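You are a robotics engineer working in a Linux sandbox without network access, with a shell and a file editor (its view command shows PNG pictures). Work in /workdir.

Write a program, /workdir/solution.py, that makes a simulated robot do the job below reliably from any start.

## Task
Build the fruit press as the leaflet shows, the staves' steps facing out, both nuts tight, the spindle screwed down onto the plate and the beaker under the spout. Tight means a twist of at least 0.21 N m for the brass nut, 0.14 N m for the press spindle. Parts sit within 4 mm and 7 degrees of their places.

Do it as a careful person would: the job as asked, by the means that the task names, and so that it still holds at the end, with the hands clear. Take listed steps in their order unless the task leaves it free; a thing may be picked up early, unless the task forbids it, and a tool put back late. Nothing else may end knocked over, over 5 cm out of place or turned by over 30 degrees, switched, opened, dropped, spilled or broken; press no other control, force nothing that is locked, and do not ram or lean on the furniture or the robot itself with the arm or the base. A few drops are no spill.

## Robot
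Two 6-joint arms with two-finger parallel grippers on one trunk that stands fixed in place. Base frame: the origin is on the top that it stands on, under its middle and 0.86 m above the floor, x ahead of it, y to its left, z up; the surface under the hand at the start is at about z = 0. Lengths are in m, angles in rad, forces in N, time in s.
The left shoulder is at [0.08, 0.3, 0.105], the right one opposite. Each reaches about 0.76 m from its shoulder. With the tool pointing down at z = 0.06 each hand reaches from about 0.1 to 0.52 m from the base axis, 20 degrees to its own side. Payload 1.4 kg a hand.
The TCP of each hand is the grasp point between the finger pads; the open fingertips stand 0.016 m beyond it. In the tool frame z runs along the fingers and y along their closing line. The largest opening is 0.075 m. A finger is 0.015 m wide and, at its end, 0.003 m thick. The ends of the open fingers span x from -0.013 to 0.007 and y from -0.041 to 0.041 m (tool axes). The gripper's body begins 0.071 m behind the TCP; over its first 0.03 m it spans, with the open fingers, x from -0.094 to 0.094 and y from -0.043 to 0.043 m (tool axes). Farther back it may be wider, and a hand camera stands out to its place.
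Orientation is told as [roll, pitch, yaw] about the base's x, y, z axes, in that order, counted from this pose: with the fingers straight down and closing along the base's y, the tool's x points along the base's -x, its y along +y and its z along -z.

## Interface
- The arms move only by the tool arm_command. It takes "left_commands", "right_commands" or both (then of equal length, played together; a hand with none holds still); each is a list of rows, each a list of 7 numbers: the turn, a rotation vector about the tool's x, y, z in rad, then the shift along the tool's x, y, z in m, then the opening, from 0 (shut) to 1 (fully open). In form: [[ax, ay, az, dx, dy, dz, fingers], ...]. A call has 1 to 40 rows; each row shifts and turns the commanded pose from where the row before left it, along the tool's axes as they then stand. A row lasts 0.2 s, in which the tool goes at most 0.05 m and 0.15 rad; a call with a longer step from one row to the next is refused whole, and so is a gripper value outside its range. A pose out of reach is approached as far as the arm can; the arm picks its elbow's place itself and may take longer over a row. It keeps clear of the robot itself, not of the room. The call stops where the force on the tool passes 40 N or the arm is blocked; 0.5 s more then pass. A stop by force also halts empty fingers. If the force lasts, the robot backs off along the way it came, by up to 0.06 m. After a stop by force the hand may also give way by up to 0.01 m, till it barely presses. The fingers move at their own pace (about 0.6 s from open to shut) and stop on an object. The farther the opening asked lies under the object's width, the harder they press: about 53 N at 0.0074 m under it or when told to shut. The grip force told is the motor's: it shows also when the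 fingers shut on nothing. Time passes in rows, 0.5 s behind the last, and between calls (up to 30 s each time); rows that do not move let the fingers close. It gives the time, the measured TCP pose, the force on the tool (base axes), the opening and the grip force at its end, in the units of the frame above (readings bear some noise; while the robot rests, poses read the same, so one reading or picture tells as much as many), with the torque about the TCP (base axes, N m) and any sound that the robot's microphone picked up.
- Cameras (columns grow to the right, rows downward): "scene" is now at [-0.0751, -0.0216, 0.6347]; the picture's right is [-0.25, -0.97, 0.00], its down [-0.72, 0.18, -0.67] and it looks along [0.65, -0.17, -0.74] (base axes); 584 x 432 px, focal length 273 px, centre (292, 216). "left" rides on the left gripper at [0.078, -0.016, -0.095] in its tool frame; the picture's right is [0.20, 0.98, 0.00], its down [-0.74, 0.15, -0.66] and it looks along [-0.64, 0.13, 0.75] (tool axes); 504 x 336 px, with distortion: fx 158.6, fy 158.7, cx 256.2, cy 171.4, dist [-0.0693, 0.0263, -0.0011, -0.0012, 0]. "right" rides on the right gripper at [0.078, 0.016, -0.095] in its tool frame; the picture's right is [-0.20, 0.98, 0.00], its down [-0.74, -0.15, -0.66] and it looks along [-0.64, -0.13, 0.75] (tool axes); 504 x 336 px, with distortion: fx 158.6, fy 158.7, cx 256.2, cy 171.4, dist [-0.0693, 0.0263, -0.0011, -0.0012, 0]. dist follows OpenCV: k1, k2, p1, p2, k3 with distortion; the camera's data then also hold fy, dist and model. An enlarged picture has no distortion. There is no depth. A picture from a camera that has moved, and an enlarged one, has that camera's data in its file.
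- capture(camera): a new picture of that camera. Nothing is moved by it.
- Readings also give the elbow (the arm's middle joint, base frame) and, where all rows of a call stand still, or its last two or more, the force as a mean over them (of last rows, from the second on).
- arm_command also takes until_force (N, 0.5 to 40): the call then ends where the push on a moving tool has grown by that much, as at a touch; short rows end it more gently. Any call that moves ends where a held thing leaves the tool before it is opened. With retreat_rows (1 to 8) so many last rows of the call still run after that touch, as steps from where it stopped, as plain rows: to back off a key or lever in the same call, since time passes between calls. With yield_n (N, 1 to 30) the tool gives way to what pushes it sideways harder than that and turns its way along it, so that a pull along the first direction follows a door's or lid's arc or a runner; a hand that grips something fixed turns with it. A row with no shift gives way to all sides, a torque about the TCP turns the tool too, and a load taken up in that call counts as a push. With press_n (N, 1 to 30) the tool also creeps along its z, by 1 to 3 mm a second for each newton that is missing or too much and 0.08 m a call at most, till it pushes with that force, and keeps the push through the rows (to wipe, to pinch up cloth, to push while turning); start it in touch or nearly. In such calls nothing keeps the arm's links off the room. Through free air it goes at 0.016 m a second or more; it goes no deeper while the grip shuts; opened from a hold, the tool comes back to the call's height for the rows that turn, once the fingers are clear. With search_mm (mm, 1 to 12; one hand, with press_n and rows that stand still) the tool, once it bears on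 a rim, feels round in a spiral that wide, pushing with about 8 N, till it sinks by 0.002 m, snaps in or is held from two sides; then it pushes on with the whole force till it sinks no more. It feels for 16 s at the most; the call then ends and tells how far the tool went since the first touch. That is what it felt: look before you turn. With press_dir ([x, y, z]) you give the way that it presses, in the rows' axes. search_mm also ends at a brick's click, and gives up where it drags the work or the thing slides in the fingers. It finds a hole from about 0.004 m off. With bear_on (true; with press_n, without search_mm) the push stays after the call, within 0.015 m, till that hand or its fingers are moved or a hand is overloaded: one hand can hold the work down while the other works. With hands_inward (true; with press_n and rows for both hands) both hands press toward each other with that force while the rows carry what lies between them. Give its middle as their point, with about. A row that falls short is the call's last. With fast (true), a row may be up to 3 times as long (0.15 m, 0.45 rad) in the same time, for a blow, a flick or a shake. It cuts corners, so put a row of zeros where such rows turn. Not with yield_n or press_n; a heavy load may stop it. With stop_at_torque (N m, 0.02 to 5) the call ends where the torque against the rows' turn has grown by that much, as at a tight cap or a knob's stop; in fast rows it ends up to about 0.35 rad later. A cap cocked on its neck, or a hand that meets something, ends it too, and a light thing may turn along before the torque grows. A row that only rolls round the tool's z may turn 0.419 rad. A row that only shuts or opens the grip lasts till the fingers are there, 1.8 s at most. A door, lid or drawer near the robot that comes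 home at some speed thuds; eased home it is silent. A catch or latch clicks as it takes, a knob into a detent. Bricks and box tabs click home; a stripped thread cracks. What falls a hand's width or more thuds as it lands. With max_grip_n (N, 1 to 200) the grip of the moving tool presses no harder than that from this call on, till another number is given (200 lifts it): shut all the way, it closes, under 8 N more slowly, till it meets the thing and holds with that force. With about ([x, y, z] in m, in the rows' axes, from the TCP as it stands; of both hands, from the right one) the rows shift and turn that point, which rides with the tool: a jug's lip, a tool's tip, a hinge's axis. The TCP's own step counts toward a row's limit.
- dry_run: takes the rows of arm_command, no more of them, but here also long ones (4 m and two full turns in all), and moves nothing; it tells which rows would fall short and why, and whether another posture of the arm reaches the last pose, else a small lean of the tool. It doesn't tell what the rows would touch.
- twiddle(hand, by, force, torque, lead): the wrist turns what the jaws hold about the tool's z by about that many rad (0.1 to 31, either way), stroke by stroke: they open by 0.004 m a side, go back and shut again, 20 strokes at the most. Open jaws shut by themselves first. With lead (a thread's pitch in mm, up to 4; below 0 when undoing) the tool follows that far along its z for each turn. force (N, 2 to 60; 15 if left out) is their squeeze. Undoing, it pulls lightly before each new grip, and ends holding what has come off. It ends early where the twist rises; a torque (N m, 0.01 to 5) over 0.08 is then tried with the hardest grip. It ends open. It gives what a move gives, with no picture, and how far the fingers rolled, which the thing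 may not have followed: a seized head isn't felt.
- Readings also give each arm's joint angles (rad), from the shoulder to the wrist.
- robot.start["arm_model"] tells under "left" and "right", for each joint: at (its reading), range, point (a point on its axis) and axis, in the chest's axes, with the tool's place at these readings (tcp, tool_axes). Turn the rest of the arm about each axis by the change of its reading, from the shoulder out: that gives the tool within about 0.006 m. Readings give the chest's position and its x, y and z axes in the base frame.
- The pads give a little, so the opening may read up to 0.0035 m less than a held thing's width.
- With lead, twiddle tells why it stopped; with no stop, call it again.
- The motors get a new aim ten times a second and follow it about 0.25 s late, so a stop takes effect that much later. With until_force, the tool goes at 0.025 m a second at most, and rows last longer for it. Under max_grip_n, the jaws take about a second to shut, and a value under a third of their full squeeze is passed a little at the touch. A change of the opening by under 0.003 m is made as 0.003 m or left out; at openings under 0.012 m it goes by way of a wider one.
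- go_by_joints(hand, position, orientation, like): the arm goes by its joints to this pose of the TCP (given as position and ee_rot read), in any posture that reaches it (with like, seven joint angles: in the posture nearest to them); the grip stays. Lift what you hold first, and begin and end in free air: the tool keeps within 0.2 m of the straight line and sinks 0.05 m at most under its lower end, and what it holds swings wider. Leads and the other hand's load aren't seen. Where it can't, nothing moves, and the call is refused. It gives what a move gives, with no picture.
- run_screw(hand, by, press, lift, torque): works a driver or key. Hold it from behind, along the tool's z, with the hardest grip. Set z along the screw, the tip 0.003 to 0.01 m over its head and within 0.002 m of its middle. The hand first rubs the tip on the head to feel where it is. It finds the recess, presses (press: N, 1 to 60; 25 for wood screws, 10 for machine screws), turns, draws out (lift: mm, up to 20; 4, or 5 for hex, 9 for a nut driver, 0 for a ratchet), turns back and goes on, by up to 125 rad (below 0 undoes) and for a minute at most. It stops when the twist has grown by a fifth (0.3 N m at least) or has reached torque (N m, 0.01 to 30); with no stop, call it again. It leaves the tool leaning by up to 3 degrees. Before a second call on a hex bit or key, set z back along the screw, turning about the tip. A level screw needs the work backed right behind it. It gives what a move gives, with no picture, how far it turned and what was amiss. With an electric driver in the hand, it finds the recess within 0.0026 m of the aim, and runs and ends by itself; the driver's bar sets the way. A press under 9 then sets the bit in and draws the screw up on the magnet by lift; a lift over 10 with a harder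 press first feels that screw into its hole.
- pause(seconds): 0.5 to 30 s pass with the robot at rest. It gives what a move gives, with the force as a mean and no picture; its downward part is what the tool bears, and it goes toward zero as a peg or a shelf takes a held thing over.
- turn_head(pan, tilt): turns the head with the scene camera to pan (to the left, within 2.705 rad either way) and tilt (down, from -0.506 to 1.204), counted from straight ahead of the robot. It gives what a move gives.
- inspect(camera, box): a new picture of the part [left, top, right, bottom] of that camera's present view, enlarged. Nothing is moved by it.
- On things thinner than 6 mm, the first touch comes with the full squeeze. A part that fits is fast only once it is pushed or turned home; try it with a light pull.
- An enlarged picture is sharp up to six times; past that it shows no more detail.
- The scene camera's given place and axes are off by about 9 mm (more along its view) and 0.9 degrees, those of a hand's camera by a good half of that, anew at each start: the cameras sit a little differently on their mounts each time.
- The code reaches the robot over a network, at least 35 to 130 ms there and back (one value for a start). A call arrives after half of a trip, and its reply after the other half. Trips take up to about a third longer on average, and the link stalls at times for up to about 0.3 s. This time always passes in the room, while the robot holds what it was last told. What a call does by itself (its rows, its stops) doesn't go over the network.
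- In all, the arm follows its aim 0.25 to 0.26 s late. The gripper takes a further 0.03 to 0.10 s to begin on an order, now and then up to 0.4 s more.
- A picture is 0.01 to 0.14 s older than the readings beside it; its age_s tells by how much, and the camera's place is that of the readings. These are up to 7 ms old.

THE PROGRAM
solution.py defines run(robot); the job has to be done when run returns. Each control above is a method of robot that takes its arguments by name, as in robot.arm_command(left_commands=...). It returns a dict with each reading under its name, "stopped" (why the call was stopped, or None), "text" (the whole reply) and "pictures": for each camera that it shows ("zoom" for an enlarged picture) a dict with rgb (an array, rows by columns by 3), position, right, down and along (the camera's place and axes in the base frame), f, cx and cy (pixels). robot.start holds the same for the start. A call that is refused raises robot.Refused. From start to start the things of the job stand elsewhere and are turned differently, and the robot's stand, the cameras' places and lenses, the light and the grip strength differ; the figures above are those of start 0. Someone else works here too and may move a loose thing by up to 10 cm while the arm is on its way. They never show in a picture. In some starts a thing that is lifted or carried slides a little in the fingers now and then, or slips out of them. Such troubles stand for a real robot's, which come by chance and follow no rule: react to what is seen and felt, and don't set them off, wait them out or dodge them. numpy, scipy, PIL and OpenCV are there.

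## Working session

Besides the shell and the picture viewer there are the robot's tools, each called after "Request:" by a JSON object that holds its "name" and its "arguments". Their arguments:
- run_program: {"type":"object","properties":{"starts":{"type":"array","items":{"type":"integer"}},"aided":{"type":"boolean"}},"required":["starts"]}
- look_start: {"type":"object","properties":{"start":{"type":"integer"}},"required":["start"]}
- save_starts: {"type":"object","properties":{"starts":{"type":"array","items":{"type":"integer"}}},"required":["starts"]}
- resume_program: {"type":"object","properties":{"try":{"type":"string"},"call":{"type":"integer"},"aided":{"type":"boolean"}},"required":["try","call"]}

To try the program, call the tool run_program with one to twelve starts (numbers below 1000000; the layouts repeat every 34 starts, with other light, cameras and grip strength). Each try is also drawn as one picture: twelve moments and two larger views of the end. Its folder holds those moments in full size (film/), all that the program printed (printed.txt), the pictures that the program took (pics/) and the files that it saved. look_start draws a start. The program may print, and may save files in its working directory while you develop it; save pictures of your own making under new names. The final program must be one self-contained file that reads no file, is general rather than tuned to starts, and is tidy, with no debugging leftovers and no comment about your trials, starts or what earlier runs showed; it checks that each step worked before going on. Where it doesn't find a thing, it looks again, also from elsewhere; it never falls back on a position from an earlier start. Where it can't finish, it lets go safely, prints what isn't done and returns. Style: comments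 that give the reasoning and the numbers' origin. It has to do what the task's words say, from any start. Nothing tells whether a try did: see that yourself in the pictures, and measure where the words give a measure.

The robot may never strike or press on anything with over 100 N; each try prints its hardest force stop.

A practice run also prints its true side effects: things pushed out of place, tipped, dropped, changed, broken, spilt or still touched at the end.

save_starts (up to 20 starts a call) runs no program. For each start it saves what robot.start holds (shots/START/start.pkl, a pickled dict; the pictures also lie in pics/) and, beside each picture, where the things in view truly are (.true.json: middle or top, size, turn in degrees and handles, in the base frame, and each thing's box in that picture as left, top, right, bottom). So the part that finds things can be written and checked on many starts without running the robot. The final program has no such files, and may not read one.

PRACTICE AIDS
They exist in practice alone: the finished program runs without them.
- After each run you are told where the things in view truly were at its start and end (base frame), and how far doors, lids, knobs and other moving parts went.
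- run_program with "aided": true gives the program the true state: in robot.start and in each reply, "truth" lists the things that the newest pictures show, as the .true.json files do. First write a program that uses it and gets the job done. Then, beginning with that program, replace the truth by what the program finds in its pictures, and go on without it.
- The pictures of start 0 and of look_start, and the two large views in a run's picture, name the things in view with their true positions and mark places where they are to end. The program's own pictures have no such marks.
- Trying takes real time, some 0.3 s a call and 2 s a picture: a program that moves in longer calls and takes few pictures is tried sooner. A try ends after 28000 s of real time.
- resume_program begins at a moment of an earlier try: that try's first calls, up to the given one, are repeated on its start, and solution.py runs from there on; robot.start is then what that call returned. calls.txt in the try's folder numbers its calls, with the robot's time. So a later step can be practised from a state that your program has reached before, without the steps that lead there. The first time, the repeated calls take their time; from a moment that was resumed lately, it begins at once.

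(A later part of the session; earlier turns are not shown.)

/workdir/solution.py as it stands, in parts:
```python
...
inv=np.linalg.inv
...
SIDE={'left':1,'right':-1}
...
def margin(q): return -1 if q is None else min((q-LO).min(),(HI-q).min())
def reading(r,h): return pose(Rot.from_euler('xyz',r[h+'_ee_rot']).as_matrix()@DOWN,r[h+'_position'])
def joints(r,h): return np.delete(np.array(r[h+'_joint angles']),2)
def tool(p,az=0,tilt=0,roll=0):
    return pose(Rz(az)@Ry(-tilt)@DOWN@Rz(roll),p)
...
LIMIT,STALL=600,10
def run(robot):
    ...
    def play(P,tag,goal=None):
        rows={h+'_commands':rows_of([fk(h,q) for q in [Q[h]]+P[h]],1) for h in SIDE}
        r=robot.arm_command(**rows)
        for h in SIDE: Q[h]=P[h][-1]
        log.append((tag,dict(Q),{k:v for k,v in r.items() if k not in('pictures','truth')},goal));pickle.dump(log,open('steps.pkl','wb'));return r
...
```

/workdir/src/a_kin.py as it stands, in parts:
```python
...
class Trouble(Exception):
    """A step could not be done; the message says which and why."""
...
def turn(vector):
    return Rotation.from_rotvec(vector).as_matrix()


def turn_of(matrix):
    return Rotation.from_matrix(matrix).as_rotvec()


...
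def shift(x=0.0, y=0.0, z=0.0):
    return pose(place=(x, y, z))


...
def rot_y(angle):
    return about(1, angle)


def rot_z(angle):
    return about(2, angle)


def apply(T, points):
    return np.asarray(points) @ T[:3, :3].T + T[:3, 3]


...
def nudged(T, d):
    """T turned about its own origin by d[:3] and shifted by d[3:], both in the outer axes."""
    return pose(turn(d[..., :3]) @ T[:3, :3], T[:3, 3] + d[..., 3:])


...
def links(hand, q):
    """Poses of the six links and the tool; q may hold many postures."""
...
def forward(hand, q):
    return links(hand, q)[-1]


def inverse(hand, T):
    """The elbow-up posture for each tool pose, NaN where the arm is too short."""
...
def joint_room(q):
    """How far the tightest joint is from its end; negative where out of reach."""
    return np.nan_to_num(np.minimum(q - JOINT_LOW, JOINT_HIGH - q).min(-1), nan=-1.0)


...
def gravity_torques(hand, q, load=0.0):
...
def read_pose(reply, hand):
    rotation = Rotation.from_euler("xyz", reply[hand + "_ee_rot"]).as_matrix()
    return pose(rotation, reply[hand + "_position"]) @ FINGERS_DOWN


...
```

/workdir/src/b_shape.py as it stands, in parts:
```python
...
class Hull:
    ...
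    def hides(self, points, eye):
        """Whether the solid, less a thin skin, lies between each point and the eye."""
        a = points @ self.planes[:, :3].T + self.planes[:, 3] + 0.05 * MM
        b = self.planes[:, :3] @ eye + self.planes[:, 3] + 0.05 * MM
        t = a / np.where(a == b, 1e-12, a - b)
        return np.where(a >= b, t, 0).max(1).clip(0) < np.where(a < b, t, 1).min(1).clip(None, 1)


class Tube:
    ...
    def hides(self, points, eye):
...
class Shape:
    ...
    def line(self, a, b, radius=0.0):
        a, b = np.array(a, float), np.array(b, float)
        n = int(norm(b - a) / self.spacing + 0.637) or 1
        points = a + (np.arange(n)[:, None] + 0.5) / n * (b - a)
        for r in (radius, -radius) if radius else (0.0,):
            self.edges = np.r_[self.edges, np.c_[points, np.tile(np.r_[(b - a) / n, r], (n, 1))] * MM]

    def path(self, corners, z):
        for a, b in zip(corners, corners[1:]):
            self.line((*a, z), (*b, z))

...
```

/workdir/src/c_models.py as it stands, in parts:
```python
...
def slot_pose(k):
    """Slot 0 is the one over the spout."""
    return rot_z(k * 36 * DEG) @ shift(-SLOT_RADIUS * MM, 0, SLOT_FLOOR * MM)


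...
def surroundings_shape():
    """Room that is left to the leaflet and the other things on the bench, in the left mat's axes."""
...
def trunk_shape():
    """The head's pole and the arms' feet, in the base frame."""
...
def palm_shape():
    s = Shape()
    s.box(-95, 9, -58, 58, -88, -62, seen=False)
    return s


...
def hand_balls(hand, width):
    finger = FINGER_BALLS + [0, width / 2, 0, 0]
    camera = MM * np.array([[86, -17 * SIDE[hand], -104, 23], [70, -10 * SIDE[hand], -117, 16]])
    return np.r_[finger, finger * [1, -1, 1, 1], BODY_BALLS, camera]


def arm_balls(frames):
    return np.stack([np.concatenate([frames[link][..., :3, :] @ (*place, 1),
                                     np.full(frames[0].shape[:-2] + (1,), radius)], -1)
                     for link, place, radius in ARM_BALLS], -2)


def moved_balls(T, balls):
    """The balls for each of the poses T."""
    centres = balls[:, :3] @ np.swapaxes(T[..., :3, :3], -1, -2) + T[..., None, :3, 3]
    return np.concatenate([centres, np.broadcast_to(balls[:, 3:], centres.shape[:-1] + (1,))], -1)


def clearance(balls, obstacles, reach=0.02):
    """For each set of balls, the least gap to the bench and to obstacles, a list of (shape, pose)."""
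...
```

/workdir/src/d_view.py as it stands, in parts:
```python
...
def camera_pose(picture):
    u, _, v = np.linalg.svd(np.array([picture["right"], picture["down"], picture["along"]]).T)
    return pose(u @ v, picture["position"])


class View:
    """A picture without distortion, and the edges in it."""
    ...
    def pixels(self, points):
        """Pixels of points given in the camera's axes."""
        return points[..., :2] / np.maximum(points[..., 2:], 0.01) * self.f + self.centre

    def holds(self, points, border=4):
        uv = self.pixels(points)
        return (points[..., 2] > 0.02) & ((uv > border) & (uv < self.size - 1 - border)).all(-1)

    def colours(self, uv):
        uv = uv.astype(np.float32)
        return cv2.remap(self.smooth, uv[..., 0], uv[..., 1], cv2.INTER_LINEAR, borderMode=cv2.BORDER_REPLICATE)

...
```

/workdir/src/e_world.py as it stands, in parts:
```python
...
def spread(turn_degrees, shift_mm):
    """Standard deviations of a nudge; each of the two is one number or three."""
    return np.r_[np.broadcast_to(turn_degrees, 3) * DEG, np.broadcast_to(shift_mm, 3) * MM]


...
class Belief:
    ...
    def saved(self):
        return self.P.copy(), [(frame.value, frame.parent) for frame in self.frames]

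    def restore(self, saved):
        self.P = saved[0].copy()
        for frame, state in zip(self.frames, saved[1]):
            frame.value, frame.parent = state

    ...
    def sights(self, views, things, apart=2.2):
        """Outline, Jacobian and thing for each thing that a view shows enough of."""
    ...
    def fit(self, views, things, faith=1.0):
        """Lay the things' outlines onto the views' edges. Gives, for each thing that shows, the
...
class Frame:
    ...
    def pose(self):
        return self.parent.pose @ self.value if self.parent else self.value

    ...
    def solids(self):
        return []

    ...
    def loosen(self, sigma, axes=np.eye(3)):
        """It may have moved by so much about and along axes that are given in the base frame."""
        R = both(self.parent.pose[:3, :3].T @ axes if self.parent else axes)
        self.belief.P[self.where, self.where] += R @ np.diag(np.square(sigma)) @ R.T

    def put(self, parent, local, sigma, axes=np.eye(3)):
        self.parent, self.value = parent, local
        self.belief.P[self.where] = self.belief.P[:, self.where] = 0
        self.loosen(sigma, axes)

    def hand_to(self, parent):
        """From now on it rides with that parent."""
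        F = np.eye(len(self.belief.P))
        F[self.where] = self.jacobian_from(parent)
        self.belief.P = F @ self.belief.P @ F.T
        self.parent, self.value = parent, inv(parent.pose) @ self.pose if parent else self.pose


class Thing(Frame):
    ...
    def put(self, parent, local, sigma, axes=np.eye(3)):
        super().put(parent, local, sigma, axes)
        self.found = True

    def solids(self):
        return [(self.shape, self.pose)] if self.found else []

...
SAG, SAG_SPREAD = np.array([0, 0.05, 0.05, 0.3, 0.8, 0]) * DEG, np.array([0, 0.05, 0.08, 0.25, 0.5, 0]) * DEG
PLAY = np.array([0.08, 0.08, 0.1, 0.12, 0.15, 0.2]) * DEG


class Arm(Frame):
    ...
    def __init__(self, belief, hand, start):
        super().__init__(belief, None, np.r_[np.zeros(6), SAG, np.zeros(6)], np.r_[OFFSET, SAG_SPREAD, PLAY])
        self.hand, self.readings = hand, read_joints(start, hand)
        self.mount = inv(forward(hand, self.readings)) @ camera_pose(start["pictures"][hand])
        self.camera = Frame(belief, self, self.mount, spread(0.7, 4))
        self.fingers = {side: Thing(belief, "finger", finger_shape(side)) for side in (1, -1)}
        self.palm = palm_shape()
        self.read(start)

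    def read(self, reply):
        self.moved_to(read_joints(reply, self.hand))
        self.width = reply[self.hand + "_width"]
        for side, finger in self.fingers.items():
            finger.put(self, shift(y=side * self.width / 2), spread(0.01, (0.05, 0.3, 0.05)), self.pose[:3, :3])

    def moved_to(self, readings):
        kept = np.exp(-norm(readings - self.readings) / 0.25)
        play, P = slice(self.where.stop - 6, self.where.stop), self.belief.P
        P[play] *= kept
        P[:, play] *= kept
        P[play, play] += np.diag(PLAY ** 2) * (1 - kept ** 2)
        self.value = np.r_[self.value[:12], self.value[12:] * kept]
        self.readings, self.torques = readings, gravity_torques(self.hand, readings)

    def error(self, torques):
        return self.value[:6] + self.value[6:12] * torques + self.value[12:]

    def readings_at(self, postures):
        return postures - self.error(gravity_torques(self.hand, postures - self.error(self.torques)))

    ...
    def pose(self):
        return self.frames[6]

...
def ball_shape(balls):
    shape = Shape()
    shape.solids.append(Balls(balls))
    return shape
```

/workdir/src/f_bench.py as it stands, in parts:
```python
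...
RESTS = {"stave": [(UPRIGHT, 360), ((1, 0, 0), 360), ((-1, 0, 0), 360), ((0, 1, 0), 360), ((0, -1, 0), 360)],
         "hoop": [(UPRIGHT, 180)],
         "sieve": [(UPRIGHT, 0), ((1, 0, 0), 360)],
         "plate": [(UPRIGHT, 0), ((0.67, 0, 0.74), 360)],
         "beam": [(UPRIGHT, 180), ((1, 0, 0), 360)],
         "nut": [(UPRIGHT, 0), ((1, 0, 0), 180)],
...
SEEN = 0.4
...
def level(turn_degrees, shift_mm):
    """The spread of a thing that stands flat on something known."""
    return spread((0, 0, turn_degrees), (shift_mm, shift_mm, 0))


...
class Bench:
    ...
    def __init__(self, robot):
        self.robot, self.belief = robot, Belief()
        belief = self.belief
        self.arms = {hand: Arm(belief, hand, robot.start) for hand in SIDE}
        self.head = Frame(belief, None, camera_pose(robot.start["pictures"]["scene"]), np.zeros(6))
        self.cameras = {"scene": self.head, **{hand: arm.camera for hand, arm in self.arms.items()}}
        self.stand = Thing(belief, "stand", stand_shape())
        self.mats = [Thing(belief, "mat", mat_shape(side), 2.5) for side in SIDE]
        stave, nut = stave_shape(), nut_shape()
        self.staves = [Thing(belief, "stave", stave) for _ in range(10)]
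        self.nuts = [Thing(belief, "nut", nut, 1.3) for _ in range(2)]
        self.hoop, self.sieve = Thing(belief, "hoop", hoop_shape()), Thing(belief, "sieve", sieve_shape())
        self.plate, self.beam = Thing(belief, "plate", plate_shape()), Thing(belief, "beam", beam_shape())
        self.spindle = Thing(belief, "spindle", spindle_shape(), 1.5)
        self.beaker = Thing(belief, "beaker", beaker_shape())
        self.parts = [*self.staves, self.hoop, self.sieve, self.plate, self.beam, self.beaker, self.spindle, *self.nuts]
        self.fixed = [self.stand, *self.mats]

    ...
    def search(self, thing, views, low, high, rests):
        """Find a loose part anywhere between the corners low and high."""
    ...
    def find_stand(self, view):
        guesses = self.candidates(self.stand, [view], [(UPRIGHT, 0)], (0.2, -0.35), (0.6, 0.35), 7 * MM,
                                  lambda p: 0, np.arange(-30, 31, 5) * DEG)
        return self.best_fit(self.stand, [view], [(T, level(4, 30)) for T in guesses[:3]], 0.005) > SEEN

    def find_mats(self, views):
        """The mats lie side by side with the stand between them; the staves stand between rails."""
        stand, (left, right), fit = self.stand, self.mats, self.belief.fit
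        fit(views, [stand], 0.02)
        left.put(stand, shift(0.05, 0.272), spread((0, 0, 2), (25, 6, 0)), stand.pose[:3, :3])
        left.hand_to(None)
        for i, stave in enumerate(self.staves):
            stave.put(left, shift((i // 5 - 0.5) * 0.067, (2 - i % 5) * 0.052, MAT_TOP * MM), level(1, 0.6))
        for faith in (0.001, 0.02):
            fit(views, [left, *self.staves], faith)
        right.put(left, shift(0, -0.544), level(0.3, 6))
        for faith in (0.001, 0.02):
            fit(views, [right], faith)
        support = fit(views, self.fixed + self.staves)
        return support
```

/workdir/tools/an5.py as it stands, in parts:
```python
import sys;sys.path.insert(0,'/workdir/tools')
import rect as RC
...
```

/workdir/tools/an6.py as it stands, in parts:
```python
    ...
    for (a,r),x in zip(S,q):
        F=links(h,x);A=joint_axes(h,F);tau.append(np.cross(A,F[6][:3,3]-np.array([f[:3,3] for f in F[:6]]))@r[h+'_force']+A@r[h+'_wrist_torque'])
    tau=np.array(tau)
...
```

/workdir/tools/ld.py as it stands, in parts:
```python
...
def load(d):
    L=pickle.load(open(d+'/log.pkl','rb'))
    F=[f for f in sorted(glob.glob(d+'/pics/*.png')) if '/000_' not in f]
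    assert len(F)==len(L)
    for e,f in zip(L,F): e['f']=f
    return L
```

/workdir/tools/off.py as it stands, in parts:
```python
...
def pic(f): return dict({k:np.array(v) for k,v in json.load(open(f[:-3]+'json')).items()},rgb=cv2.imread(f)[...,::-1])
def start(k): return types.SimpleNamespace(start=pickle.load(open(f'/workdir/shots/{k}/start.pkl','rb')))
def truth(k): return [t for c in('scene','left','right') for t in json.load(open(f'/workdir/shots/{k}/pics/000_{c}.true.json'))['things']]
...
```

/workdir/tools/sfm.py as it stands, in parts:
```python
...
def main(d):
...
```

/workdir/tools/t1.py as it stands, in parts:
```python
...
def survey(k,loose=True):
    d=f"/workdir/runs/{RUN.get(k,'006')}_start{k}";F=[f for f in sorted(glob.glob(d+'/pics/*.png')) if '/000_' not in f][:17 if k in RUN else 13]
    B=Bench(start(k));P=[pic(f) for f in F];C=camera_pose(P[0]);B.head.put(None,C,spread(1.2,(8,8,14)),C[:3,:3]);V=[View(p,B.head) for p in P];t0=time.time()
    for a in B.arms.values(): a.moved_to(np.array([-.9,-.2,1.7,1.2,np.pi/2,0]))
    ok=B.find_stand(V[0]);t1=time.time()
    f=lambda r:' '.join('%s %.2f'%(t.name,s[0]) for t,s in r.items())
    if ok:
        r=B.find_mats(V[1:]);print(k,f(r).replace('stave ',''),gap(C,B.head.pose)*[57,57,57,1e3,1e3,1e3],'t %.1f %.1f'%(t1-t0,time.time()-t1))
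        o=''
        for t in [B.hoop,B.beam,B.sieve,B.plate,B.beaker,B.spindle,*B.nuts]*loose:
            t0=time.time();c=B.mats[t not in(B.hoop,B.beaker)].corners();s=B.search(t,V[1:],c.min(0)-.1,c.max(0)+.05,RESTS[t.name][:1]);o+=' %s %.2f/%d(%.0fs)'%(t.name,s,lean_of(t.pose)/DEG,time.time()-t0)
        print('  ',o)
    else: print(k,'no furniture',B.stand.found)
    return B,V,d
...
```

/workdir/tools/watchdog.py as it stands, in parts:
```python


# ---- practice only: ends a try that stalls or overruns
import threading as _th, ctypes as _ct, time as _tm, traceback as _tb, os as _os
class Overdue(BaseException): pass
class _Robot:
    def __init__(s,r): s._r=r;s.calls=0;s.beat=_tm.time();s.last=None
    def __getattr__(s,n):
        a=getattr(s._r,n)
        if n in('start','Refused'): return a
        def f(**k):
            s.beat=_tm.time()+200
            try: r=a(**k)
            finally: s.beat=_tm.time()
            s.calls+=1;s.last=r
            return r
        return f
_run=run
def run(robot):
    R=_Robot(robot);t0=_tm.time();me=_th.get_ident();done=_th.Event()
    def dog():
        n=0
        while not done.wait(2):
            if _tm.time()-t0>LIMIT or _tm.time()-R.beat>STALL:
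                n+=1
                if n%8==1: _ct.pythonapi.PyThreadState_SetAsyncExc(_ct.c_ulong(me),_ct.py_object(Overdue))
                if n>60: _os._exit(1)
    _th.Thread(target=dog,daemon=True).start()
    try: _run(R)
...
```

```bash
cd /workdir; python - <<'E'
p='src/e_world.py';s=open(p).read()
s=s.replace("""        self.palm = palm_shape()
        self.read(start)
""","""        self.palm, self.held = palm_shape(), None
        self.read(start)
        self.aim, self.opening = read_pose(start, hand), self.width
""")
s=s.replace("""        self.readings, self.torques = readings, gravity_torques(self.hand, readings)
""","""        self.readings, self.torques = readings, self.weight_on_joints(readings)

    def weight_on_joints(self, readings):
        return gravity_torques(self.hand, readings, MASSES.get(self.held.name, 0) if self.held else 0)

    def strain(self, times):
        \"\"\"A touch or a load bends the joints unseen, by so many times their play.\"\"\"
        play = slice(self.where.stop - 6, self.where.stop)
        self.belief.P[play, play] += np.diag((times * PLAY) ** 2)
""")
s=s.replace("self.error(gravity_torques(self.hand, postures - self.error(self.torques)))","self.error(self.weight_on_joints(postures - self.error(self.torques)))")
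s=s.replace("""0.15, 0.2]) * DEG
""","""0.15, 0.2]) * DEG
MASSES = {"sieve": 0.25, "beam": 0.25, "hoop": 0.1, "spindle": 0.1}
""")
open(p,'w').write(s)
p='src/f_bench.py';s=open(p).read()
s=s[:s.index("        right.put(left")]+'''        right.put(left, shift(0, -0.544), level(0.3, 6))
        self.beam.put(right, shift(0.0335, 0, 0.022), level(0.5, 1))
        self.hoop.put(left, shift(-0.1465, 0.04, 0.02), level(2, 1.5))
        for faith in (0.001, 0.02):
            fit(views, [right, self.beam], faith)
        fit(views, [self.hoop], 0.02)
        return fit(views, [thing for thing in self.fixed + self.parts if thing.found])


'''
open(p,'w').write(s)
E
cat > src/g_motion.py <<'E'
# ---------------------------------------------------------------- moving

FULL_WIDTH = 0.075
# Leaning back, clear of the other arm and of the head's view, with the hand's camera facing the stand.
PARK = np.array([-0.1, -0.9, 2.0, 1.15, 1.2, 0.0])


def between(A, B, stride=0.048):
    """Poses on the straight way from A to B, as many as the limits on a row ask for."""
    d = gap(A, B)
    count = int(max(norm(d[:3]) / 0.148, norm(d[3:]) / stride)) + 1
    return list(nudged(A, d * np.arange(1, count + 1)[:, None] / count))


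def freedom(q):
    """Distance from the joints' ends and from where two of the wrist's axes fall in line."""
    return np.minimum(joint_room(q), np.nan_to_num(1.38 - abs(q[..., 4] - np.pi / 2)))


class Motion(Bench):
    def __init__(self, robot):
        super().__init__(robot)
        self.surroundings, self.trunk = surroundings_shape(), trunk_shape()
        self.reply = robot.start

    def take_in(self, reply):
        self.reply = reply
        for arm in self.arms.values():
            arm.read(reply)

    def send(self, arm, aims, **options):
        """Command these poses in turn; a number among them sets the opening. Gives why it stopped early."""
        rows = []
        for aim in aims:
            if np.ndim(aim) == 0:
                arm.opening, aim = float(np.clip(aim, 0, FULL_WIDTH)), arm.aim
            for T in between(arm.aim, aim):
                step, arm.aim = inv(arm.aim) @ T, T
                rows.append([*turn_of(step[:3, :3]).tolist(), *step[:3, 3].tolist(), min(arm.opening / FULL_WIDTH, 1)])
        for i in range(0, len(rows), 40):
            self.take_in(self.robot.arm_command(**{arm.hand + "_commands": rows[i:i + 40]}, **options))
            stop = self.reply["stopped"] or ("out of reach" if "out of reach" in self.reply["text"] else None)
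            if stop:
                arm.aim = read_pose(self.reply, arm.hand)
                return stop
        if "press_n" in options:
            arm.aim = pose(arm.aim[:3, :3], self.reply[arm.hand + "_position"])
        return None

    def open(self, arm, width):
        """The fingers take 0.6 s for their whole way, and may start 0.4 s late."""
        self.send(arm, [width] * (1 + int(abs(width - arm.width) / 0.025)))

    def follow(self, arm, corners):
        """Go straight in joint space from corner to corner, easing in and out of each."""
        aims = []
        for a, b in zip(corners, corners[1:]):
            T = forward(arm.hand, np.linspace(a, b, 21))
            rows = [max(norm(d[:3]) / 0.135, norm(d[3:]) / 0.04, abs(b - a).max() / 20 / 0.18)
                    for d in map(gap, T, T[1:])]
            rows = np.r_[0, np.cumsum(rows)]
            pace = np.cumsum([0.4] + [1] * int(rows[-1] + 0.3) + [0.5, 0.15])
            share = np.interp(pace / pace[-1] * rows[-1], rows, np.linspace(0, 1, 21))
            aims += list(forward(arm.hand, arm.readings_at(a + share[:, None] * (b - a))))
        return self.send(arm, aims)

    def obstacles(self, arm, without=()):
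        other = next(a for a in self.arms.values() if a is not arm)
        balls = np.r_[arm_balls(other.frames), moved_balls(other.pose, np.array([[0, 0, -0.07, 0.1]]))]
        return ([(thing.shape, thing.pose) for thing in self.fixed + self.parts
                 if thing.found and thing is not arm.held and thing not in without]
                + [(self.surroundings, self.mats[0].pose), (self.trunk, np.eye(4)), (ball_shape(balls), np.eye(4))])

    def room(self, arm, postures, width, obstacles, reach, laden=False):
        """For each posture the gap between the obstacles and the arm, with its load if laden."""
        frames, balls = links(arm.hand, postures), hand_balls(arm.hand, width)
        if laden and arm.held:
            edges = arm.held.shape.edges[abs(arm.held.shape.edges[:, 6]) < 0.008][::3]
            balls = np.r_[balls, np.c_[apply(arm.held.value, edges[:, :3]), abs(edges[:, 6])]]
        return clearance(np.concatenate([moved_balls(frames[6], balls), arm_balls(frames)[:, 1:]], 1), obstacles, reach)

    def route(self, arm, goal, margin):
        """Corners of a way in joint space that keeps the margin, except close to its two ends."""
        obstacles, rng = self.obstacles(arm), self.belief.rng
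        ends = np.array([arm.posture, goal])
        at_ends = self.room(arm, ends, arm.width, obstacles, margin, True) - 1.5 * MM

        def length(a, b):
            return norm((b - a) * [0.45, 0.4, 0.35, 0.25, 0.2, 0.1], axis=-1)

        def free(a, b):
            way = np.linspace(a, b, int(length(a, b) / 0.012) + 3)
            needed = np.minimum((at_ends + 0.15 * length(ends, way[:, None])).min(1), margin)
            return all((self.room(arm, way[k::3], arm.width, obstacles, margin, True) >= needed[k::3]).all()
                       for k in (1, 2, 0))

        if free(*ends):
            return list(ends)
        trees = [[[ends[0]]], [[ends[1]]]]
        for k in range(500):
            branch = trees[k % 2][rng.integers(len(trees[k % 2]))]
            corner = branch[-1] + rng.uniform(0, 0.7) ** 2 * (ends[1 - k % 2] - branch[-1])
            corner += rng.uniform(0, 0.35) * np.array([0, -0.6, -0.4, 0.1, 0, 0]) + rng.normal(size=6) * min(0.01 * k, 0.3)
            if freedom(corner) > 0.05 and free(branch[-1], corner):
                trees[k % 2].append(branch + [corner])
                rest = min(trees[1 - k % 2], key=lambda other: length(other[-1], corner))
                if free(corner, rest[-1]):
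                    way = (branch + [corner] + rest[::-1])[::-1 if k % 2 else 1]
                    for i in range(len(way) - 2, 0, -1):
                        if free(way[i - 1], way[i + 1]):
                            del way[i]
                    return way
        raise Trouble("the %s arm finds no clear way" % arm.hand)

    def travel(self, arm, posture, margin=0.018):
        stop = self.follow(arm, self.route(arm, posture, margin)) if abs(posture - arm.posture).max() > 0.02 else None
        if stop:
            raise Trouble("the %s arm was stopped on its way: %s" % (arm.hand, stop))

    def park(self, arm):
        if abs(arm.posture - PARK).max() > 0.1:
            self.travel(arm, PARK, 0.025)

    @staticmethod
    def miss(arm, tool, point=np.eye(4)):
        """The nudge, at a point given as a pose in the tool's axes, that takes the tool to that pose."""
        return gap(arm.pose @ point, tool @ point)

    def aimed(self, arm, tool, point=np.eye(4), gain=1.0):
        """The command that takes the tool there. It keeps the lead by which the present command
        overcomes the joints' friction."""
        posture = inverse(arm.hand, nudged(arm.pose @ point, gain * self.miss(arm, tool, point)) @ inv(point))
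        if np.isnan(posture).any():
            raise Trouble("the %s arm is too short" % arm.hand)
        step = gap(forward(arm.hand, arm.readings) @ point, forward(arm.hand, arm.readings_at(posture)) @ point)
        return nudged(arm.aim @ point, step) @ inv(point)

    def slide(self, arm, tool, point=np.eye(4), stride=0.015, gain=1.0, **options):
        """Go straight to a nearby pose of the tool."""
        return self.send(arm, between(arm.aim, self.aimed(arm, tool, point, gain), stride), **options)


E
cat > src/h_eyes.py <<'E'
# ---------------------------------------------------------------- looking

def cloud(centre, radius):
    """Points spread through a cube."""
    return centre + radius * np.array(list(itertools.product((-1, 0, 1), repeat=3)))


class Eyes(Motion):
    def picture(self, name, box):
        picture = self.robot.inspect(camera=name, box=[int(v) for v in box])["pictures"]["zoom"]
        if name in self.arms:
            arm = self.arms[name]
            arm.moved_to(inverse(name, camera_pose(picture) @ inv(arm.mount)))
        return View(picture, self.cameras[name])

    def box_around(self, name, points, things):
        """The part of a camera's picture that holds the points; None where it sees few of them."""
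        lens, camera = self.robot.start["pictures"][name], self.cameras[name].pose
        size = np.array(lens["rgb"].shape[1::-1])
        local = apply(inv(camera), points)
        flat = local[:, :2] / np.maximum(local[:, 2:], 0.001)
        k1, k2 = lens.get("dist", (0, 0))[:2]
        r2 = (flat ** 2).sum(1, keepdims=True)
        uv = flat * (1 + k1 * r2 + k2 * r2 ** 2) * lens["f"] + [lens["cx"], lens["cy"]]
        seen = (r2[:, 0] < 3.5) & ((uv > 0) & (uv < size)).all(1)
        for shape, T in [solid for frame in self.belief.frames if frame not in things for solid in frame.solids()]:
            seen &= ~shape.hides(apply(inv(T), points), apply(inv(T), camera[:3, 3]))
        if seen.mean() < 0.3:
            return None
        low, high = uv[r2[:, 0] < 5].min(0).clip(0, size), uv[r2[:, 0] < 5].max(0).clip(0, size)
        half = size / 2 * np.clip(((high - low + 6) / size).max(), 1 / 6, 1)
        middle = np.clip((low + high) / 2, half, size - half)
        return np.rint(np.r_[middle - half, middle + half])

    def views_of(self, points, things, names=None):
        boxes = {name: self.box_around(name, points, things) for name in names or self.cameras}
        return [self.picture(name, box) for name, box in boxes.items() if box is not None]

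    def confirm(self, views, wanted, others=()):
        """Fit the things to the views. Gives those of the wanted that are not where they should be;
        if there are any, nothing is learnt."""
        before = self.belief.saved()
        support = self.belief.fit(views, [*wanted, *others])
        missing = [thing for thing in wanted if support.get(thing, (0, 0))[0] < SEEN]
        if missing:
            self.belief.restore(before)
        return missing

    def lookouts(self, arm, point, near, far, margin):
        """Clear postures in which the hand's camera sees the point beyond its fingertips."""
        rng, count = self.belief.rng, 2500
        heading, roll = rng.uniform(-np.pi, np.pi, (2, count))
        eyes = (shift(*point) @ rot_z(heading) @ rot_y(rng.uniform(0.1, 1.0, count)) @ FINGERS_DOWN @ rot_z(roll)
                @ pose(place=-UP * rng.uniform(near, far, (count, 1))) @ rot_y(rng.uniform(0.2, 0.35, count)))
        postures = inverse(arm.hand, eyes @ shift(*-arm.mount[:3, 3]))
        postures = postures[(freedom(postures) > 0.12) & (postures[:, 1] > PARK[1]) & (abs(postures[:, 0]) < 1.4)][:80]
        return postures[self.room(arm, postures, arm.width, self.obstacles(arm), margin, True) >= margin]

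    def survey(self):
        """Raise both arms out of the head's view and find the stand, the mats and what is racked on them."""
        for arm in self.arms.values():
            self.follow(arm, [arm.posture, np.array([arm.posture[0], -0.2, 1.7, 1.2, np.pi / 2, 0]), PARK])
        self.take_in(self.robot.turn_head(pan=0.0, tilt=0.95))
        picture = self.robot.capture(camera="scene")["pictures"]["scene"]
        told = camera_pose(picture)
        self.head.put(None, told, spread(1.2, (8, 8, 14)), told[:3, :3])
        if not self.find_stand(View(picture, self.head)):
            raise Trouble("the stand is not to be seen")
        views = self.sweep(apply(self.stand.pose, cloud((-0.06, 0, 0.04), np.array([0.21, 0.43, 0.04]))))
        self.find_mats(views)
        return views

    def sweep(self, points):
        """Overlapping pictures of the head's camera, enlarged four times, that cover the points."""
        box, tile = self.box_around("scene", points, self.belief.frames), np.array([146, 108])
        low, high = box[:2], np.maximum(box[2:] - tile, 0)
        counts = np.ceil((high - low).clip(0) / (tile - 28)).astype(int) + 1
        corners = itertools.product(*(np.linspace(b, min(a, b), n) for a, b, n in zip(low, high, counts)))
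        return [self.picture("scene", np.r_[corner, corner + tile]) for corner in map(np.array, corners)]

    def calibrate(self, arm):
        """Learn the errors of the arm and its camera by looking at the stand from unlike postures."""
        ring = apply(self.stand.pose, cloud((0, 0, RING_TOP * MM), np.array([0.08, 0.08, 0.03])))
        nearby = [part for part in self.parts if part.found and part.roughness == 1
                  and (inv(self.stand.pose) @ part.pose)[1, 3] * SIDE[arm.hand] > 0]
        visited, good = [PARK], 0
        for _ in range(12):
            margin = 0.035 if good > 1 else 0.07
            postures = self.lookouts(arm, ring.mean(0), 0.2, 0.36, margin)
            novelty = cdist(postures * [2, 2, 2, 1.5, 1.5, 0.8], np.array(visited) * [2, 2, 2, 1.5, 1.5, 0.8])
            visited.append(postures[(novelty.min(1) - 0.35 * novelty[:, -1]).argmax()])
            self.travel(arm, visited[-1], margin)
            if not self.confirm(self.views_of(cloud(ring.mean(0), 0.09) if good < 2 else ring, self.belief.frames,
                                              [arm.hand]), [self.stand]):
                good += 1
                corners = np.concatenate([part.corners() for part in nearby])
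                self.confirm(self.views_of(corners, nearby, [arm.hand]), [], nearby)
                if good == 7:
                    return
        raise Trouble("the %s hand's camera does not make out the stand" % arm.hand)


E
cat > tools/dev.py <<'E'


# ---- practice only: logging, overlays, saved states
import pickle as _pk, time as _time, os as _o
np.set_printoptions(precision=1, suppress=True, linewidth=220)
cv2.setNumThreads(1)
U = np.array([1 / DEG] * 3 + [1000] * 3)
_T0 = _time.time()
_J = []
def note(*a):
    j = _J[0]
    with open('log.txt', 'a') as f: print('%d %.0f/%.0f/%.0f' % (j.robot.calls, j.reply['time'], _time.time() - _T0, _time.process_time()), *a, file=f)
def overlay(B, v, things):
    im = cv2.convertScaleAbs(v.rgb[..., ::-1], alpha=1.1)
    for o, _, t in B.belief.sights([v], things, 0):
        for u in np.rint(o.uv).astype(int): im[u[1], u[0]] = (0, 0, 255) if t.name != 'stand' else (255, 0, 255)
    return im
def state_of(j):
    F = j.belief.frames
    def enc(v):
        if isinstance(v, Frame): return ('F', F.index(v))
        if isinstance(v, list): return ('L', [enc(x) for x in v])
        if isinstance(v, dict): return ('D', [(enc(k), enc(x)) for k, x in v.items()])
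        return ('V', v)
    keep = 'value parent found readings torques width aim opening held seat'.split()
    return dict(P=j.belief.P.copy(), calls=j.robot.calls, frames=[{k: enc(getattr(f, k)) for k in keep if hasattr(f, k)} for f in F],
                job={k: enc(getattr(j, k)) for k in getattr(j, 'KEPT', ())})
def set_state(j, s):
    F = j.belief.frames
    def dec(v): return F[v[1]] if v[0] == 'F' else [dec(x) for x in v[1]] if v[0] == 'L' else {dec(k): dec(x) for k, x in v[1]} if v[0] == 'D' else v[1]
    j.belief.P = s['P'].copy()
    for f, d in zip(F, s['frames']):
        for k, v in d.items(): setattr(f, k, dec(v))
    for k, v in s['job'].items(): setattr(j, k, dec(v))
def mark(name):
    j = _J[0]; j.take_in(j.robot.pause(seconds=0.5)); note('MARK', name)
    _pk.dump(state_of(j), open('state_%d.pkl' % j.robot.calls, 'wb'))
def begin(cls, robot):
    """A fresh job, or the saved one when resuming."""
    if RESUME and robot.start['time'] > 1:
        now = robot.start; d = _o.path.dirname(RESUME)
        robot.start = _pk.load(open(d + '/start.pkl', 'rb')); j = cls(robot); s = _pk.load(open(RESUME, 'rb'))
        set_state(j, s); robot.calls = s['calls']; j.take_in(now)
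    else: j = cls(robot)
    _pk.dump(robot.start, open('start.pkl', 'wb')); _J[:] = [j]
    return j
def wrap(cls, name):
    def deco(f):
        old = getattr(cls, name); setattr(cls, name, lambda self, *a, **k: f(old, self, *a, **k))
    return deco
@wrap(Eyes, 'picture')
def _(old, self, name, box):
    v = old(self, name, box); v.call, v.name = self.robot.calls, name
    return v
@wrap(Belief, 'fit')
def _(old, self, views, things, *a, **k):
    self.last = old(self, views, things, *a, **k)
    return self.last
@wrap(Eyes, 'confirm')
def _(old, self, views, wanted, others=(), **k):
    if not _J: return old(self, views, wanted, others, **k)
    cam = views[-1].camera if views else self.head
    T = [inv(cam.pose) @ t.pose for t in wanted]
    if views and KEEP_LOOKS:
        s = state_of(self); s['P'] = s['P'].astype('f8'); F = self.belief.frames
        s.update(views=[(v.call, v.name) for v in views], wanted=[F.index(t) for t in wanted], others=[F.index(t) for t in others])
        _pk.dump(s, open('look_%04d.pkl' % views[-1].call, 'wb'))
    r = old(self, views, wanted, others, **k)
    note('look', ''.join(v.name[0] for v in views), 'MISSING' if r else '', ' '.join('%s %.2f/%d' % (t.name, *s) for t, s in self.belief.last.items() if t in wanted),
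         '|', ' '.join('%.2f' % s[0] for t, s in self.belief.last.items() if t not in wanted), *[gap(cam.pose @ A, t.pose) * U for A, t in zip(T, wanted)])
    if views and OVERLAYS:
        ims = [overlay(self, v, [*wanted, *others]) for v in views]; h = max(i.shape[0] for i in ims)
        cv2.imwrite('o_%04d.jpg' % views[-1].call, np.hstack([np.pad(i, ((0, h - i.shape[0]), (0, 0), (0, 0))) for i in ims]), [1, 93])
    return r
@wrap(Motion, 'send')
def _(old, self, arm, aims, **o):
    r = old(self, arm, aims, **o); R = self.reply; h = arm.hand
    extra = [l for l in R['text'].split('\n') if not l.startswith(('time', 'left_', 'right_', 'chest', 'head'))]
    if _J: note(' ', h[0], len(aims), {k: (np.round(v, 2).tolist()) for k, v in o.items() if k != 'press_dir'} or '', 'at', arm.pose[:3, 3] * 1e3, 'lead', gap(forward(h, arm.readings), arm.aim) * U, 'F', R[h + '_force'], 'M', R[h + '_wrist_torque'], 'w %.1f' % (arm.width * 1e3), R[h + '_gripper_force'], r or '', ' '.join(extra)[:400] if not r else '')
    return r
E
cat > tools/build.py <<'E'
"""build.py main.py [LIMIT] [resume state file]: dev build with logging + watchdog; 'final' as main gives the clean file."""
import sys,glob
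src=''.join(open(f).read() for f in sorted(glob.glob('/workdir/src/[a-z]_*.py')))
if sys.argv[1]=='final': out=src.rstrip()+'\n'
else:
    head="import os\nfor _k in ('OMP_NUM_THREADS','OPENBLAS_NUM_THREADS'): os.environ[_k]='1'\n"
    conf="\nLIMIT,STALL,RESUME,OVERLAYS,KEEP_LOOKS=%s,240,%r,True,True\n"%(sys.argv[2],sys.argv[3] if sys.argv[3:] else None)
    out=head+src+conf+open('/workdir/tools/dev.py').read()+open(sys.argv[1]).read()+open('/workdir/tools/watchdog.py').read()
compile(out,'s','exec');open('/workdir/solution.py','w').write(out)
E
cat > exp/m1.py <<'E'
def grasp(point, heading, tilt, depth=10):
    return shift(*np.array(point) * MM) @ rot_z(heading * DEG) @ rot_y(-tilt * DEG) @ FINGERS_DOWN @ shift(z=-depth * MM)
def ease(j, arm, tools, width, obstacles, lifts):
    score = np.ones(len(tools))
    for lift in lifts:
        q = inverse(arm.hand, shift(z=lift) @ tools)
        score = np.minimum(score, (freedom(arm.readings_at(q)) - 0.05) / 0.2)
        ok = score > 0
        if ok.any(): score[ok] = np.minimum(score[ok], j.room(arm, q[ok], width, obstacles, 0.004) / 0.004)
    return score
def run(robot):
    j = begin(Eyes, robot)
    V = j.survey()
    for t in [j.sieve, j.plate, j.beaker]:
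        c = j.mats[t is not j.beaker].corners(); note(t.name, j.search(t, V, c.min(0) - .1, c.max(0) + .05, RESTS[t.name][:1]))
    del V
    arm = j.arms['left']
    j.calibrate(arm); note(arm.value / DEG, gap(arm.mount, arm.camera.value) * U, (j.stand.pose @ shift(-.0425))[:3, 3] * 1e3)
    print((j.stand.pose @ shift(-.0425))[:3, 3] * 1e3)
    mark('calibrated')
    tl = np.arange(10, 51, 5); G = np.array([grasp((3.05, 0, 71.5), h, t) for h in (90, -90) for t in tl]); pref = -abs(np.r_[tl, tl] - 28) / 100
    slots = list(range(10)); left = list(j.staves); done = []
    for n in range(3):
        ob = j.obstacles(arm)
        A = np.array([ease(j, arm, s.pose @ G, .022, j.obstacles(arm, [s]), (0, .03)) for s in left])
        B = np.array([ease(j, arm, j.stand.pose @ slot_pose(k) @ G, .016, ob, (0, .035)) for k in slots])
        S = np.minimum(A[:, None], B[None]) + pref
        a, b, g = np.unravel_index(S.argmax(), S.shape); s, k = left.pop(a), slots.pop(b); note('PLAN', j.staves.index(s), k, g, S.max(), S.max((0, 2)))
        arm.opening = .022
        j.travel(arm, inverse('left', shift(z=.03) @ s.pose @ G[g]))
        s.loosen(level(1, 1))
        j.confirm(j.views_of(s.corners(), [s], ['scene', 'left']), [s], left)
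        for h in (.012, .004, 0):
            j.slide(arm, shift(z=h) @ s.pose @ G[g], gain=np.array([.5, .5, .5, .9, .9, 1])); note('miss', j.miss(arm, s.pose @ G[g]) * U)
        j.confirm(j.views_of(s.corners(), [s], ['left']), [s], left); note('miss', j.miss(arm, s.pose @ G[g]) * U)
        j.send(arm, [0.0])
        s.hand_to(arm); arm.held = s; s.loosen(spread(1.5, 1.5))
        j.slide(arm, shift(z=.03) @ arm.pose)
        j.confirm(j.views_of(s.corners(), [s], ['scene', 'left']), [s], left); note('grip', gap(G[g], inv(s.value)) * U)
        goal = lambda h: shift(z=h + (RING_TOP - SLOT_FLOOR) * MM) @ j.stand.pose @ slot_pose(k) @ inv(s.value)
        j.travel(arm, inverse('left', goal(.02)))
        def look():
            s.loosen(spread(.2, .2))
            P = np.r_[s.corners(), cloud(s.pose[:3, 3] - [0, 0, .01], .02)]
            j.confirm(j.views_of(P, [s, j.stand], ['scene', 'left']), [s, j.stand], done); note('miss', j.miss(arm, goal(0), s.value) * U)
        look()
        for h in (.014, .009, .006):
            j.slide(arm, goal(h), s.value, gain=np.array([.6, .6, .6, .9, .9, 1])); note('miss', j.miss(arm, goal(0), s.value) * U)
        look()
        for h in (.004, .0025, .001):
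            j.slide(arm, goal(h), s.value, gain=np.array([.3, .3, .3, .8, .8, 1])); note('miss', j.miss(arm, goal(0), s.value) * U)
        look(); j.views_of(cloud(s.pose[:3, 3], .015), [s, j.stand], ['scene', 'left']); mark('above')
        down = (-arm.aim[2, :3]).tolist()
        if n == 1:
            j.send(arm, [arm.aim] * 5, press_n=10, press_dir=down, search_mm=3)
        else:
            j.send(arm, between(arm.aim, shift(z=-.006) @ arm.aim, .002), until_force=8); note('miss', j.miss(arm, goal(0), s.value) * U)
            arm.strain(3); s.loosen(spread(1, 1)); look()
            if n == 0: j.send(arm, between(arm.aim, shift(z=-.016) @ arm.aim, .003), until_force=8)
            else: j.send(arm, [arm.aim] * 10, press_n=8, press_dir=down)
        note('miss', j.miss(arm, goal(0), s.value) * U)
        arm.strain(3); s.loosen(spread(1, 1)); look()
        if j.miss(arm, goal(0), s.value)[5] < .006:
            j.send(arm, [arm.aim] * 5, press_n=10, press_dir=down, search_mm=3); note('miss', j.miss(arm, goal(0), s.value) * U)
            arm.strain(3); s.loosen(spread(1, 1)); look()
        note('grip', gap(G[g], inv(s.value)) * U)
        j.send(arm, [.016]); s.hand_to(j.stand); arm.held = None; s.loosen(spread(1.5, 1.5)); j.stand.loosen(level(.3, .5)); arm.strain(3)
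        j.slide(arm, shift(z=.03) @ arm.pose)
        j.confirm(j.views_of(np.r_[s.corners(), cloud(s.pose[:3, 3], .03)], [s, j.stand], ['scene', 'left']), [s, j.stand], done)
        d = gap(slot_pose(k), s.value) * U; note('SEAT', d); print(k, d); done.append(s)
        mark('placed')
E
cat > tools/mock.py <<'E'
"""Runs solution.py against a crude stand-in to catch plain errors (pictures are blank; fits are faked)."""
import sys,os,pickle,types,numpy as np,time
os.makedirs('/tmp/mock',exist_ok=True);os.chdir('/tmp/mock');os.system('rm -f /tmp/mock/*')
S={};exec(compile(open('/workdir/solution.py').read(),'/workdir/solution.py','exec'),S);globals().update({k:v for k,v in S.items() if k[:2]!='__'})
k=int(sys.argv[1])
sys.path.insert(0,'/workdir/tools');import t1
B,V,d=t1.survey(k,False);wide=t1.pic([f for f in sorted(t1.glob.glob(d+'/pics/*.png')) if '/000_' not in f][0])
class R:
    class Refused(Exception): pass
    def __init__(s):
        s.start=pickle.load(open(f'/workdir/shots/{k}/start.pkl','rb'));s.T={h:read_pose(s.start,h) for h in SIDE};s.w={h:.075 for h in SIDE};s.t=0
    def reply(s):
        r=dict(s.start,text='',time=s.t,pictures={})
        for h,T in s.T.items():
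            q=inverse(h,T);r.update({h+'_position':T[:3,3],h+'_ee_rot':Rotation.from_matrix((T@FINGERS_DOWN)[:3,:3]).as_euler('xyz'),h+'_joint angles':np.insert(q,2,0),h+'_width':s.w[h],h+'_mean force':[0,0,0]})
        return r
    def arm_command(s,**o):
        for h in SIDE:
            rows=o.get(h+'_commands',[]);assert len(rows)<=40
            for r in rows:
                assert norm(r[:3])<=.15 and norm(r[3:6])<=.05 and 0<=r[6]<=1,r
                s.T[h]=s.T[h]@pose(turn(r[:3]),r[3:6]);s.w[h]=max(r[6]*.075,.008);s.t+=.2
                if joint_room(inverse(h,s.T[h]))<0: print('LIMIT',inverse(h,s.T[h]))
        s.t+=.5;return s.reply()
    def pause(s,**o): return s.reply()
    turn_head=pause
    def capture(s,**o): return dict(pictures=dict(scene=wide))
    def inspect(s,camera,box):
        if camera=='scene': p=wide
        else:
            p=dict(s.start['pictures'][camera]);C=s.T[camera]@inv(read_pose(s.start,camera))@camera_pose(p);p.update(position=C[:3,3],right=C[:3,0],down=C[:3,1],along=C[:3,2])
        H,W=p['rgb'].shape[:2];assert 0<=box[0]<box[2]<=W and 0<=box[1]<box[3]<=H,box;z=W/(box[2]-box[0]);im=np.zeros((H,W,3),'f4')
        p=dict(p,f=p['f']*z,cx=(p['cx']-box[0])*z,cy=(p['cy']-box[1])*z)
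        if camera=='scene':
            u,v=np.meshgrid(np.arange(W),np.arange(H));X=np.stack([(u-p['cx']+.5)/p['f'],(v-p['cy']+.5)/p['f'],0*u+1],-1)
            for w in V: im=np.where(w.holds(X,1)[...,None],w.colours(w.pixels(X)),im)
        return dict(pictures=dict(zoom=dict(p,rgb=im)))
S['Eyes'].confirm=lambda *a,**k:[]
t0=time.time();S['_run'](S['_Robot'](R()));print(time.time()-t0)
E
python tools/build.py exp/m1.py 900 && OMP_NUM_THREADS=1 timeout 300 python tools/mock.py 3 2>&1 | tail -20; grep -v miss /tmp/mock/log.txt | cut -c1-150 | head -30
```

```text
3 mat 0.71 0.58 stand 0.87 0.62 0.65 0.66 0.64 0.69 0.74 0.75 0.72 0.77 hoop 0.78 mat 0.63 beam 0.75 [-0.1 -0.9  0.   1.5  0.  -5.7] t 0.5 1.7
   
[335.8 -62.9   0. ]
1 [ 0.   0.  -0.  -0.2  0.3 -7. ]
0 [ 0.  0. -0. -0.  0. 15.]
2 [-0.   0.  -0.  -0.1  0.1  9. ]
13.43811821937561
1 3/2/3   l 13  at [220.1 255.6 255.7] lead [0. 0. 0. 0. 0. 0.] F [-0.4, -0.1, 0.2] M [0.0, -0.01, 0.04] w 74.9 0.0  
2 6/2/3   r 13  at [ 220.1 -255.6  255.7] lead [-0. -0. -0.  0. -0. -0.] F [-0.5, 0.0, 0.2] M [0.02, -0.02, 0.03] w 74.9 0.1  
16 6/8/8 sieve 0.6323884393788639
16 6/8/9 plate 0.6465493916487091
16 6/9/9 beaker 0.7835387926581964
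17 9/9/9   l 12  at [273.9 -34.  256.4] lead [ 0. -0.  0.  0. -0.  0.] F [-0.4, -0.1, 0.2] M [0.0, -0.01, 0.04] w 74.9 0.0  
20 13/9/9   l 19  at [283.4  -7.9 210.4] lead [-0. -0.  0.  0.  0.  0.] F [-0.4, -0.1, 0.2] M [0.0, -0.01, 0.04] w 74.9 0.0  
22 19/9/9   l 26  at [207.5  63.4 219.8] lead [-0.  0. -0. -0.  0.  0.] F [-0.4, -0.1, 0.2] M [0.0, -0.01, 0.04] w 74.9 0.0  
25 22/9/9   l 14  at [394.1 113.5 205.6] lead [-0.  0. -0. -0.  0.  0.] F [-0.4, -0.1, 0.2] M [0.0, -0.01, 0.04] w 74.9 0.0  
27 24/9/9   l 7  at [332.5 108.6 188.5] lead [-0.  0. -0. -0.  0.  0.] F [-0.4, -0.1, 0.2] M [0.0, -0.01, 0.04] w 74.9 0.0  
30 27/9/9   l 11  at [303.8  42.  285.2] lead [-0.  0. -0. -0.  0.  0.] F [-0.4, -0.1, 0.2] M [0.0, -0.01, 0.04] w 74.9 0.0  
33 29/9/9   l 9  at [224.9 -24.1 215.5] lead [-0. -0. -0.  0.  0.  0.] F [-0.4, -0.1, 0.2] M [0.0, -0.01, 0.04] w 74.9 0.0  
35 29/9/9 [0.  0.  0.  0.  0.  0.  0.  0.1 0.1 0.3 0.8 0.  0.  0.  0.  0.  0.  0. ] [0. 0. 0. 0. 0. 0.] [335.8 -62.9   0. ]
36 29/9/9 MARK calibrated
36 29/9/9 PLAN 3 1 13 0.98 [ 0.9  1.   0.9 -5.3 -5.3 -0.9  0.5  0.3  0.1 -5.3]
37 35/9/9   l 25  at [404.6 156.4 122.2] lead [-0.  0.  0.  0. -0. -0.] F [-0.4, -0.1, 0.2] M [0.0, -0.01, 0.04] w 22.0 0.0  
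40 36/9/9   l 2  at [404.6 156.4 104.2] lead [-0.  0.  0.  0.  0. -0.] F [-0.4, -0.1, 0.2] M [0.0, -0.01, 0.04] w 22.0 0.0  
41 36/9/9   l 1  at [404.5 156.4  96.2] lead [-0.  0.  0.  0.  0. -0.] F [-0.4, -0.1, 0.2] M [0.0, -0.01, 0.04] w 22.0 0.0  
42 37/9/9   l 1  at [404.5 156.4  92.2] lead [-0.  0.  0.  0.  0. -0.] F [-0.4, -0.1, 0.2] M [0.0, -0.01, 0.04] w 22.0 0.0  
44 38/9/9   l 1  at [404.5 156.4  92.2] lead [-0.  0.  0.  0.  0. -0.] F [-0.4, -0.1, 0.2] M [0.0, -0.01, 0.04] w 8.0 0.0  
45 39/9/9   l 2  at [404.5 156.4 122.2] lead [-0.  0.  0.  0.  0. -0.] F [-0.4, -0.1, 0.2] M [0.0, -0.01, 0.04] w 8.0 0.0  
47 39/9/10 grip [ 0.  0. -0. -0.  0.  0.]
48 43/10/10   l 21  at [334.3 -87.  191.5] lead [-0.  0. -0. -0.  0.  0.] F [-0.4, -0.1, 0.2] M [0.0, -0.01, 0.04] w 8.0 0.0  
51 44/10/10   l 1  at [334.3 -87.  185.5] lead [-0.  0. -0.  0.  0.  0.] F [-0.4, -0.1, 0.2] M [0.0, -0.01, 0.04] w 8.0 0.0  
52 45/10/10   l 1  at [334.3 -87.  180.5] lead [-0.  0. -0. -0.  0.  0.] F [-0.4, -0.1, 0.2] M [0.0, -0.01, 0.04] w 8.0 0.0  
53 46/10/10   l 1  at [334.3 -87.  177.5] lead [-0.  0. -0. -0.  0.  0.] F [-0.4, -0.1, 0.2] M [0.0, -0.01, 0.04] w 8.0 0.0  
56 46/10/10   l 1  at [334.3 -87.  175.5] lead [-0.  0. -0.  0.  0.  0.] F [-0.4, -0.1, 0.2] M [0.0, -0.01, 0.04] w 8.0 0.0  
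57 47/10/10   l 1  at [334.3 -87.  174. ] lead [-0.  0. -0.  0.  0.  0.] F [-0.4, -0.1, 0.2] M [0.0, -0.01, 0.04] w 8.0 0.0  
58 48/10/10   l 1  at [334.3 -87.  172.5] lead [-0.  0. -0.  0.  0.  0.] F [-0.4, -0.1, 0.2] M [0.0, -0.01, 0.04] w 8.0 0.0  
63 48/10/11 MARK above
```

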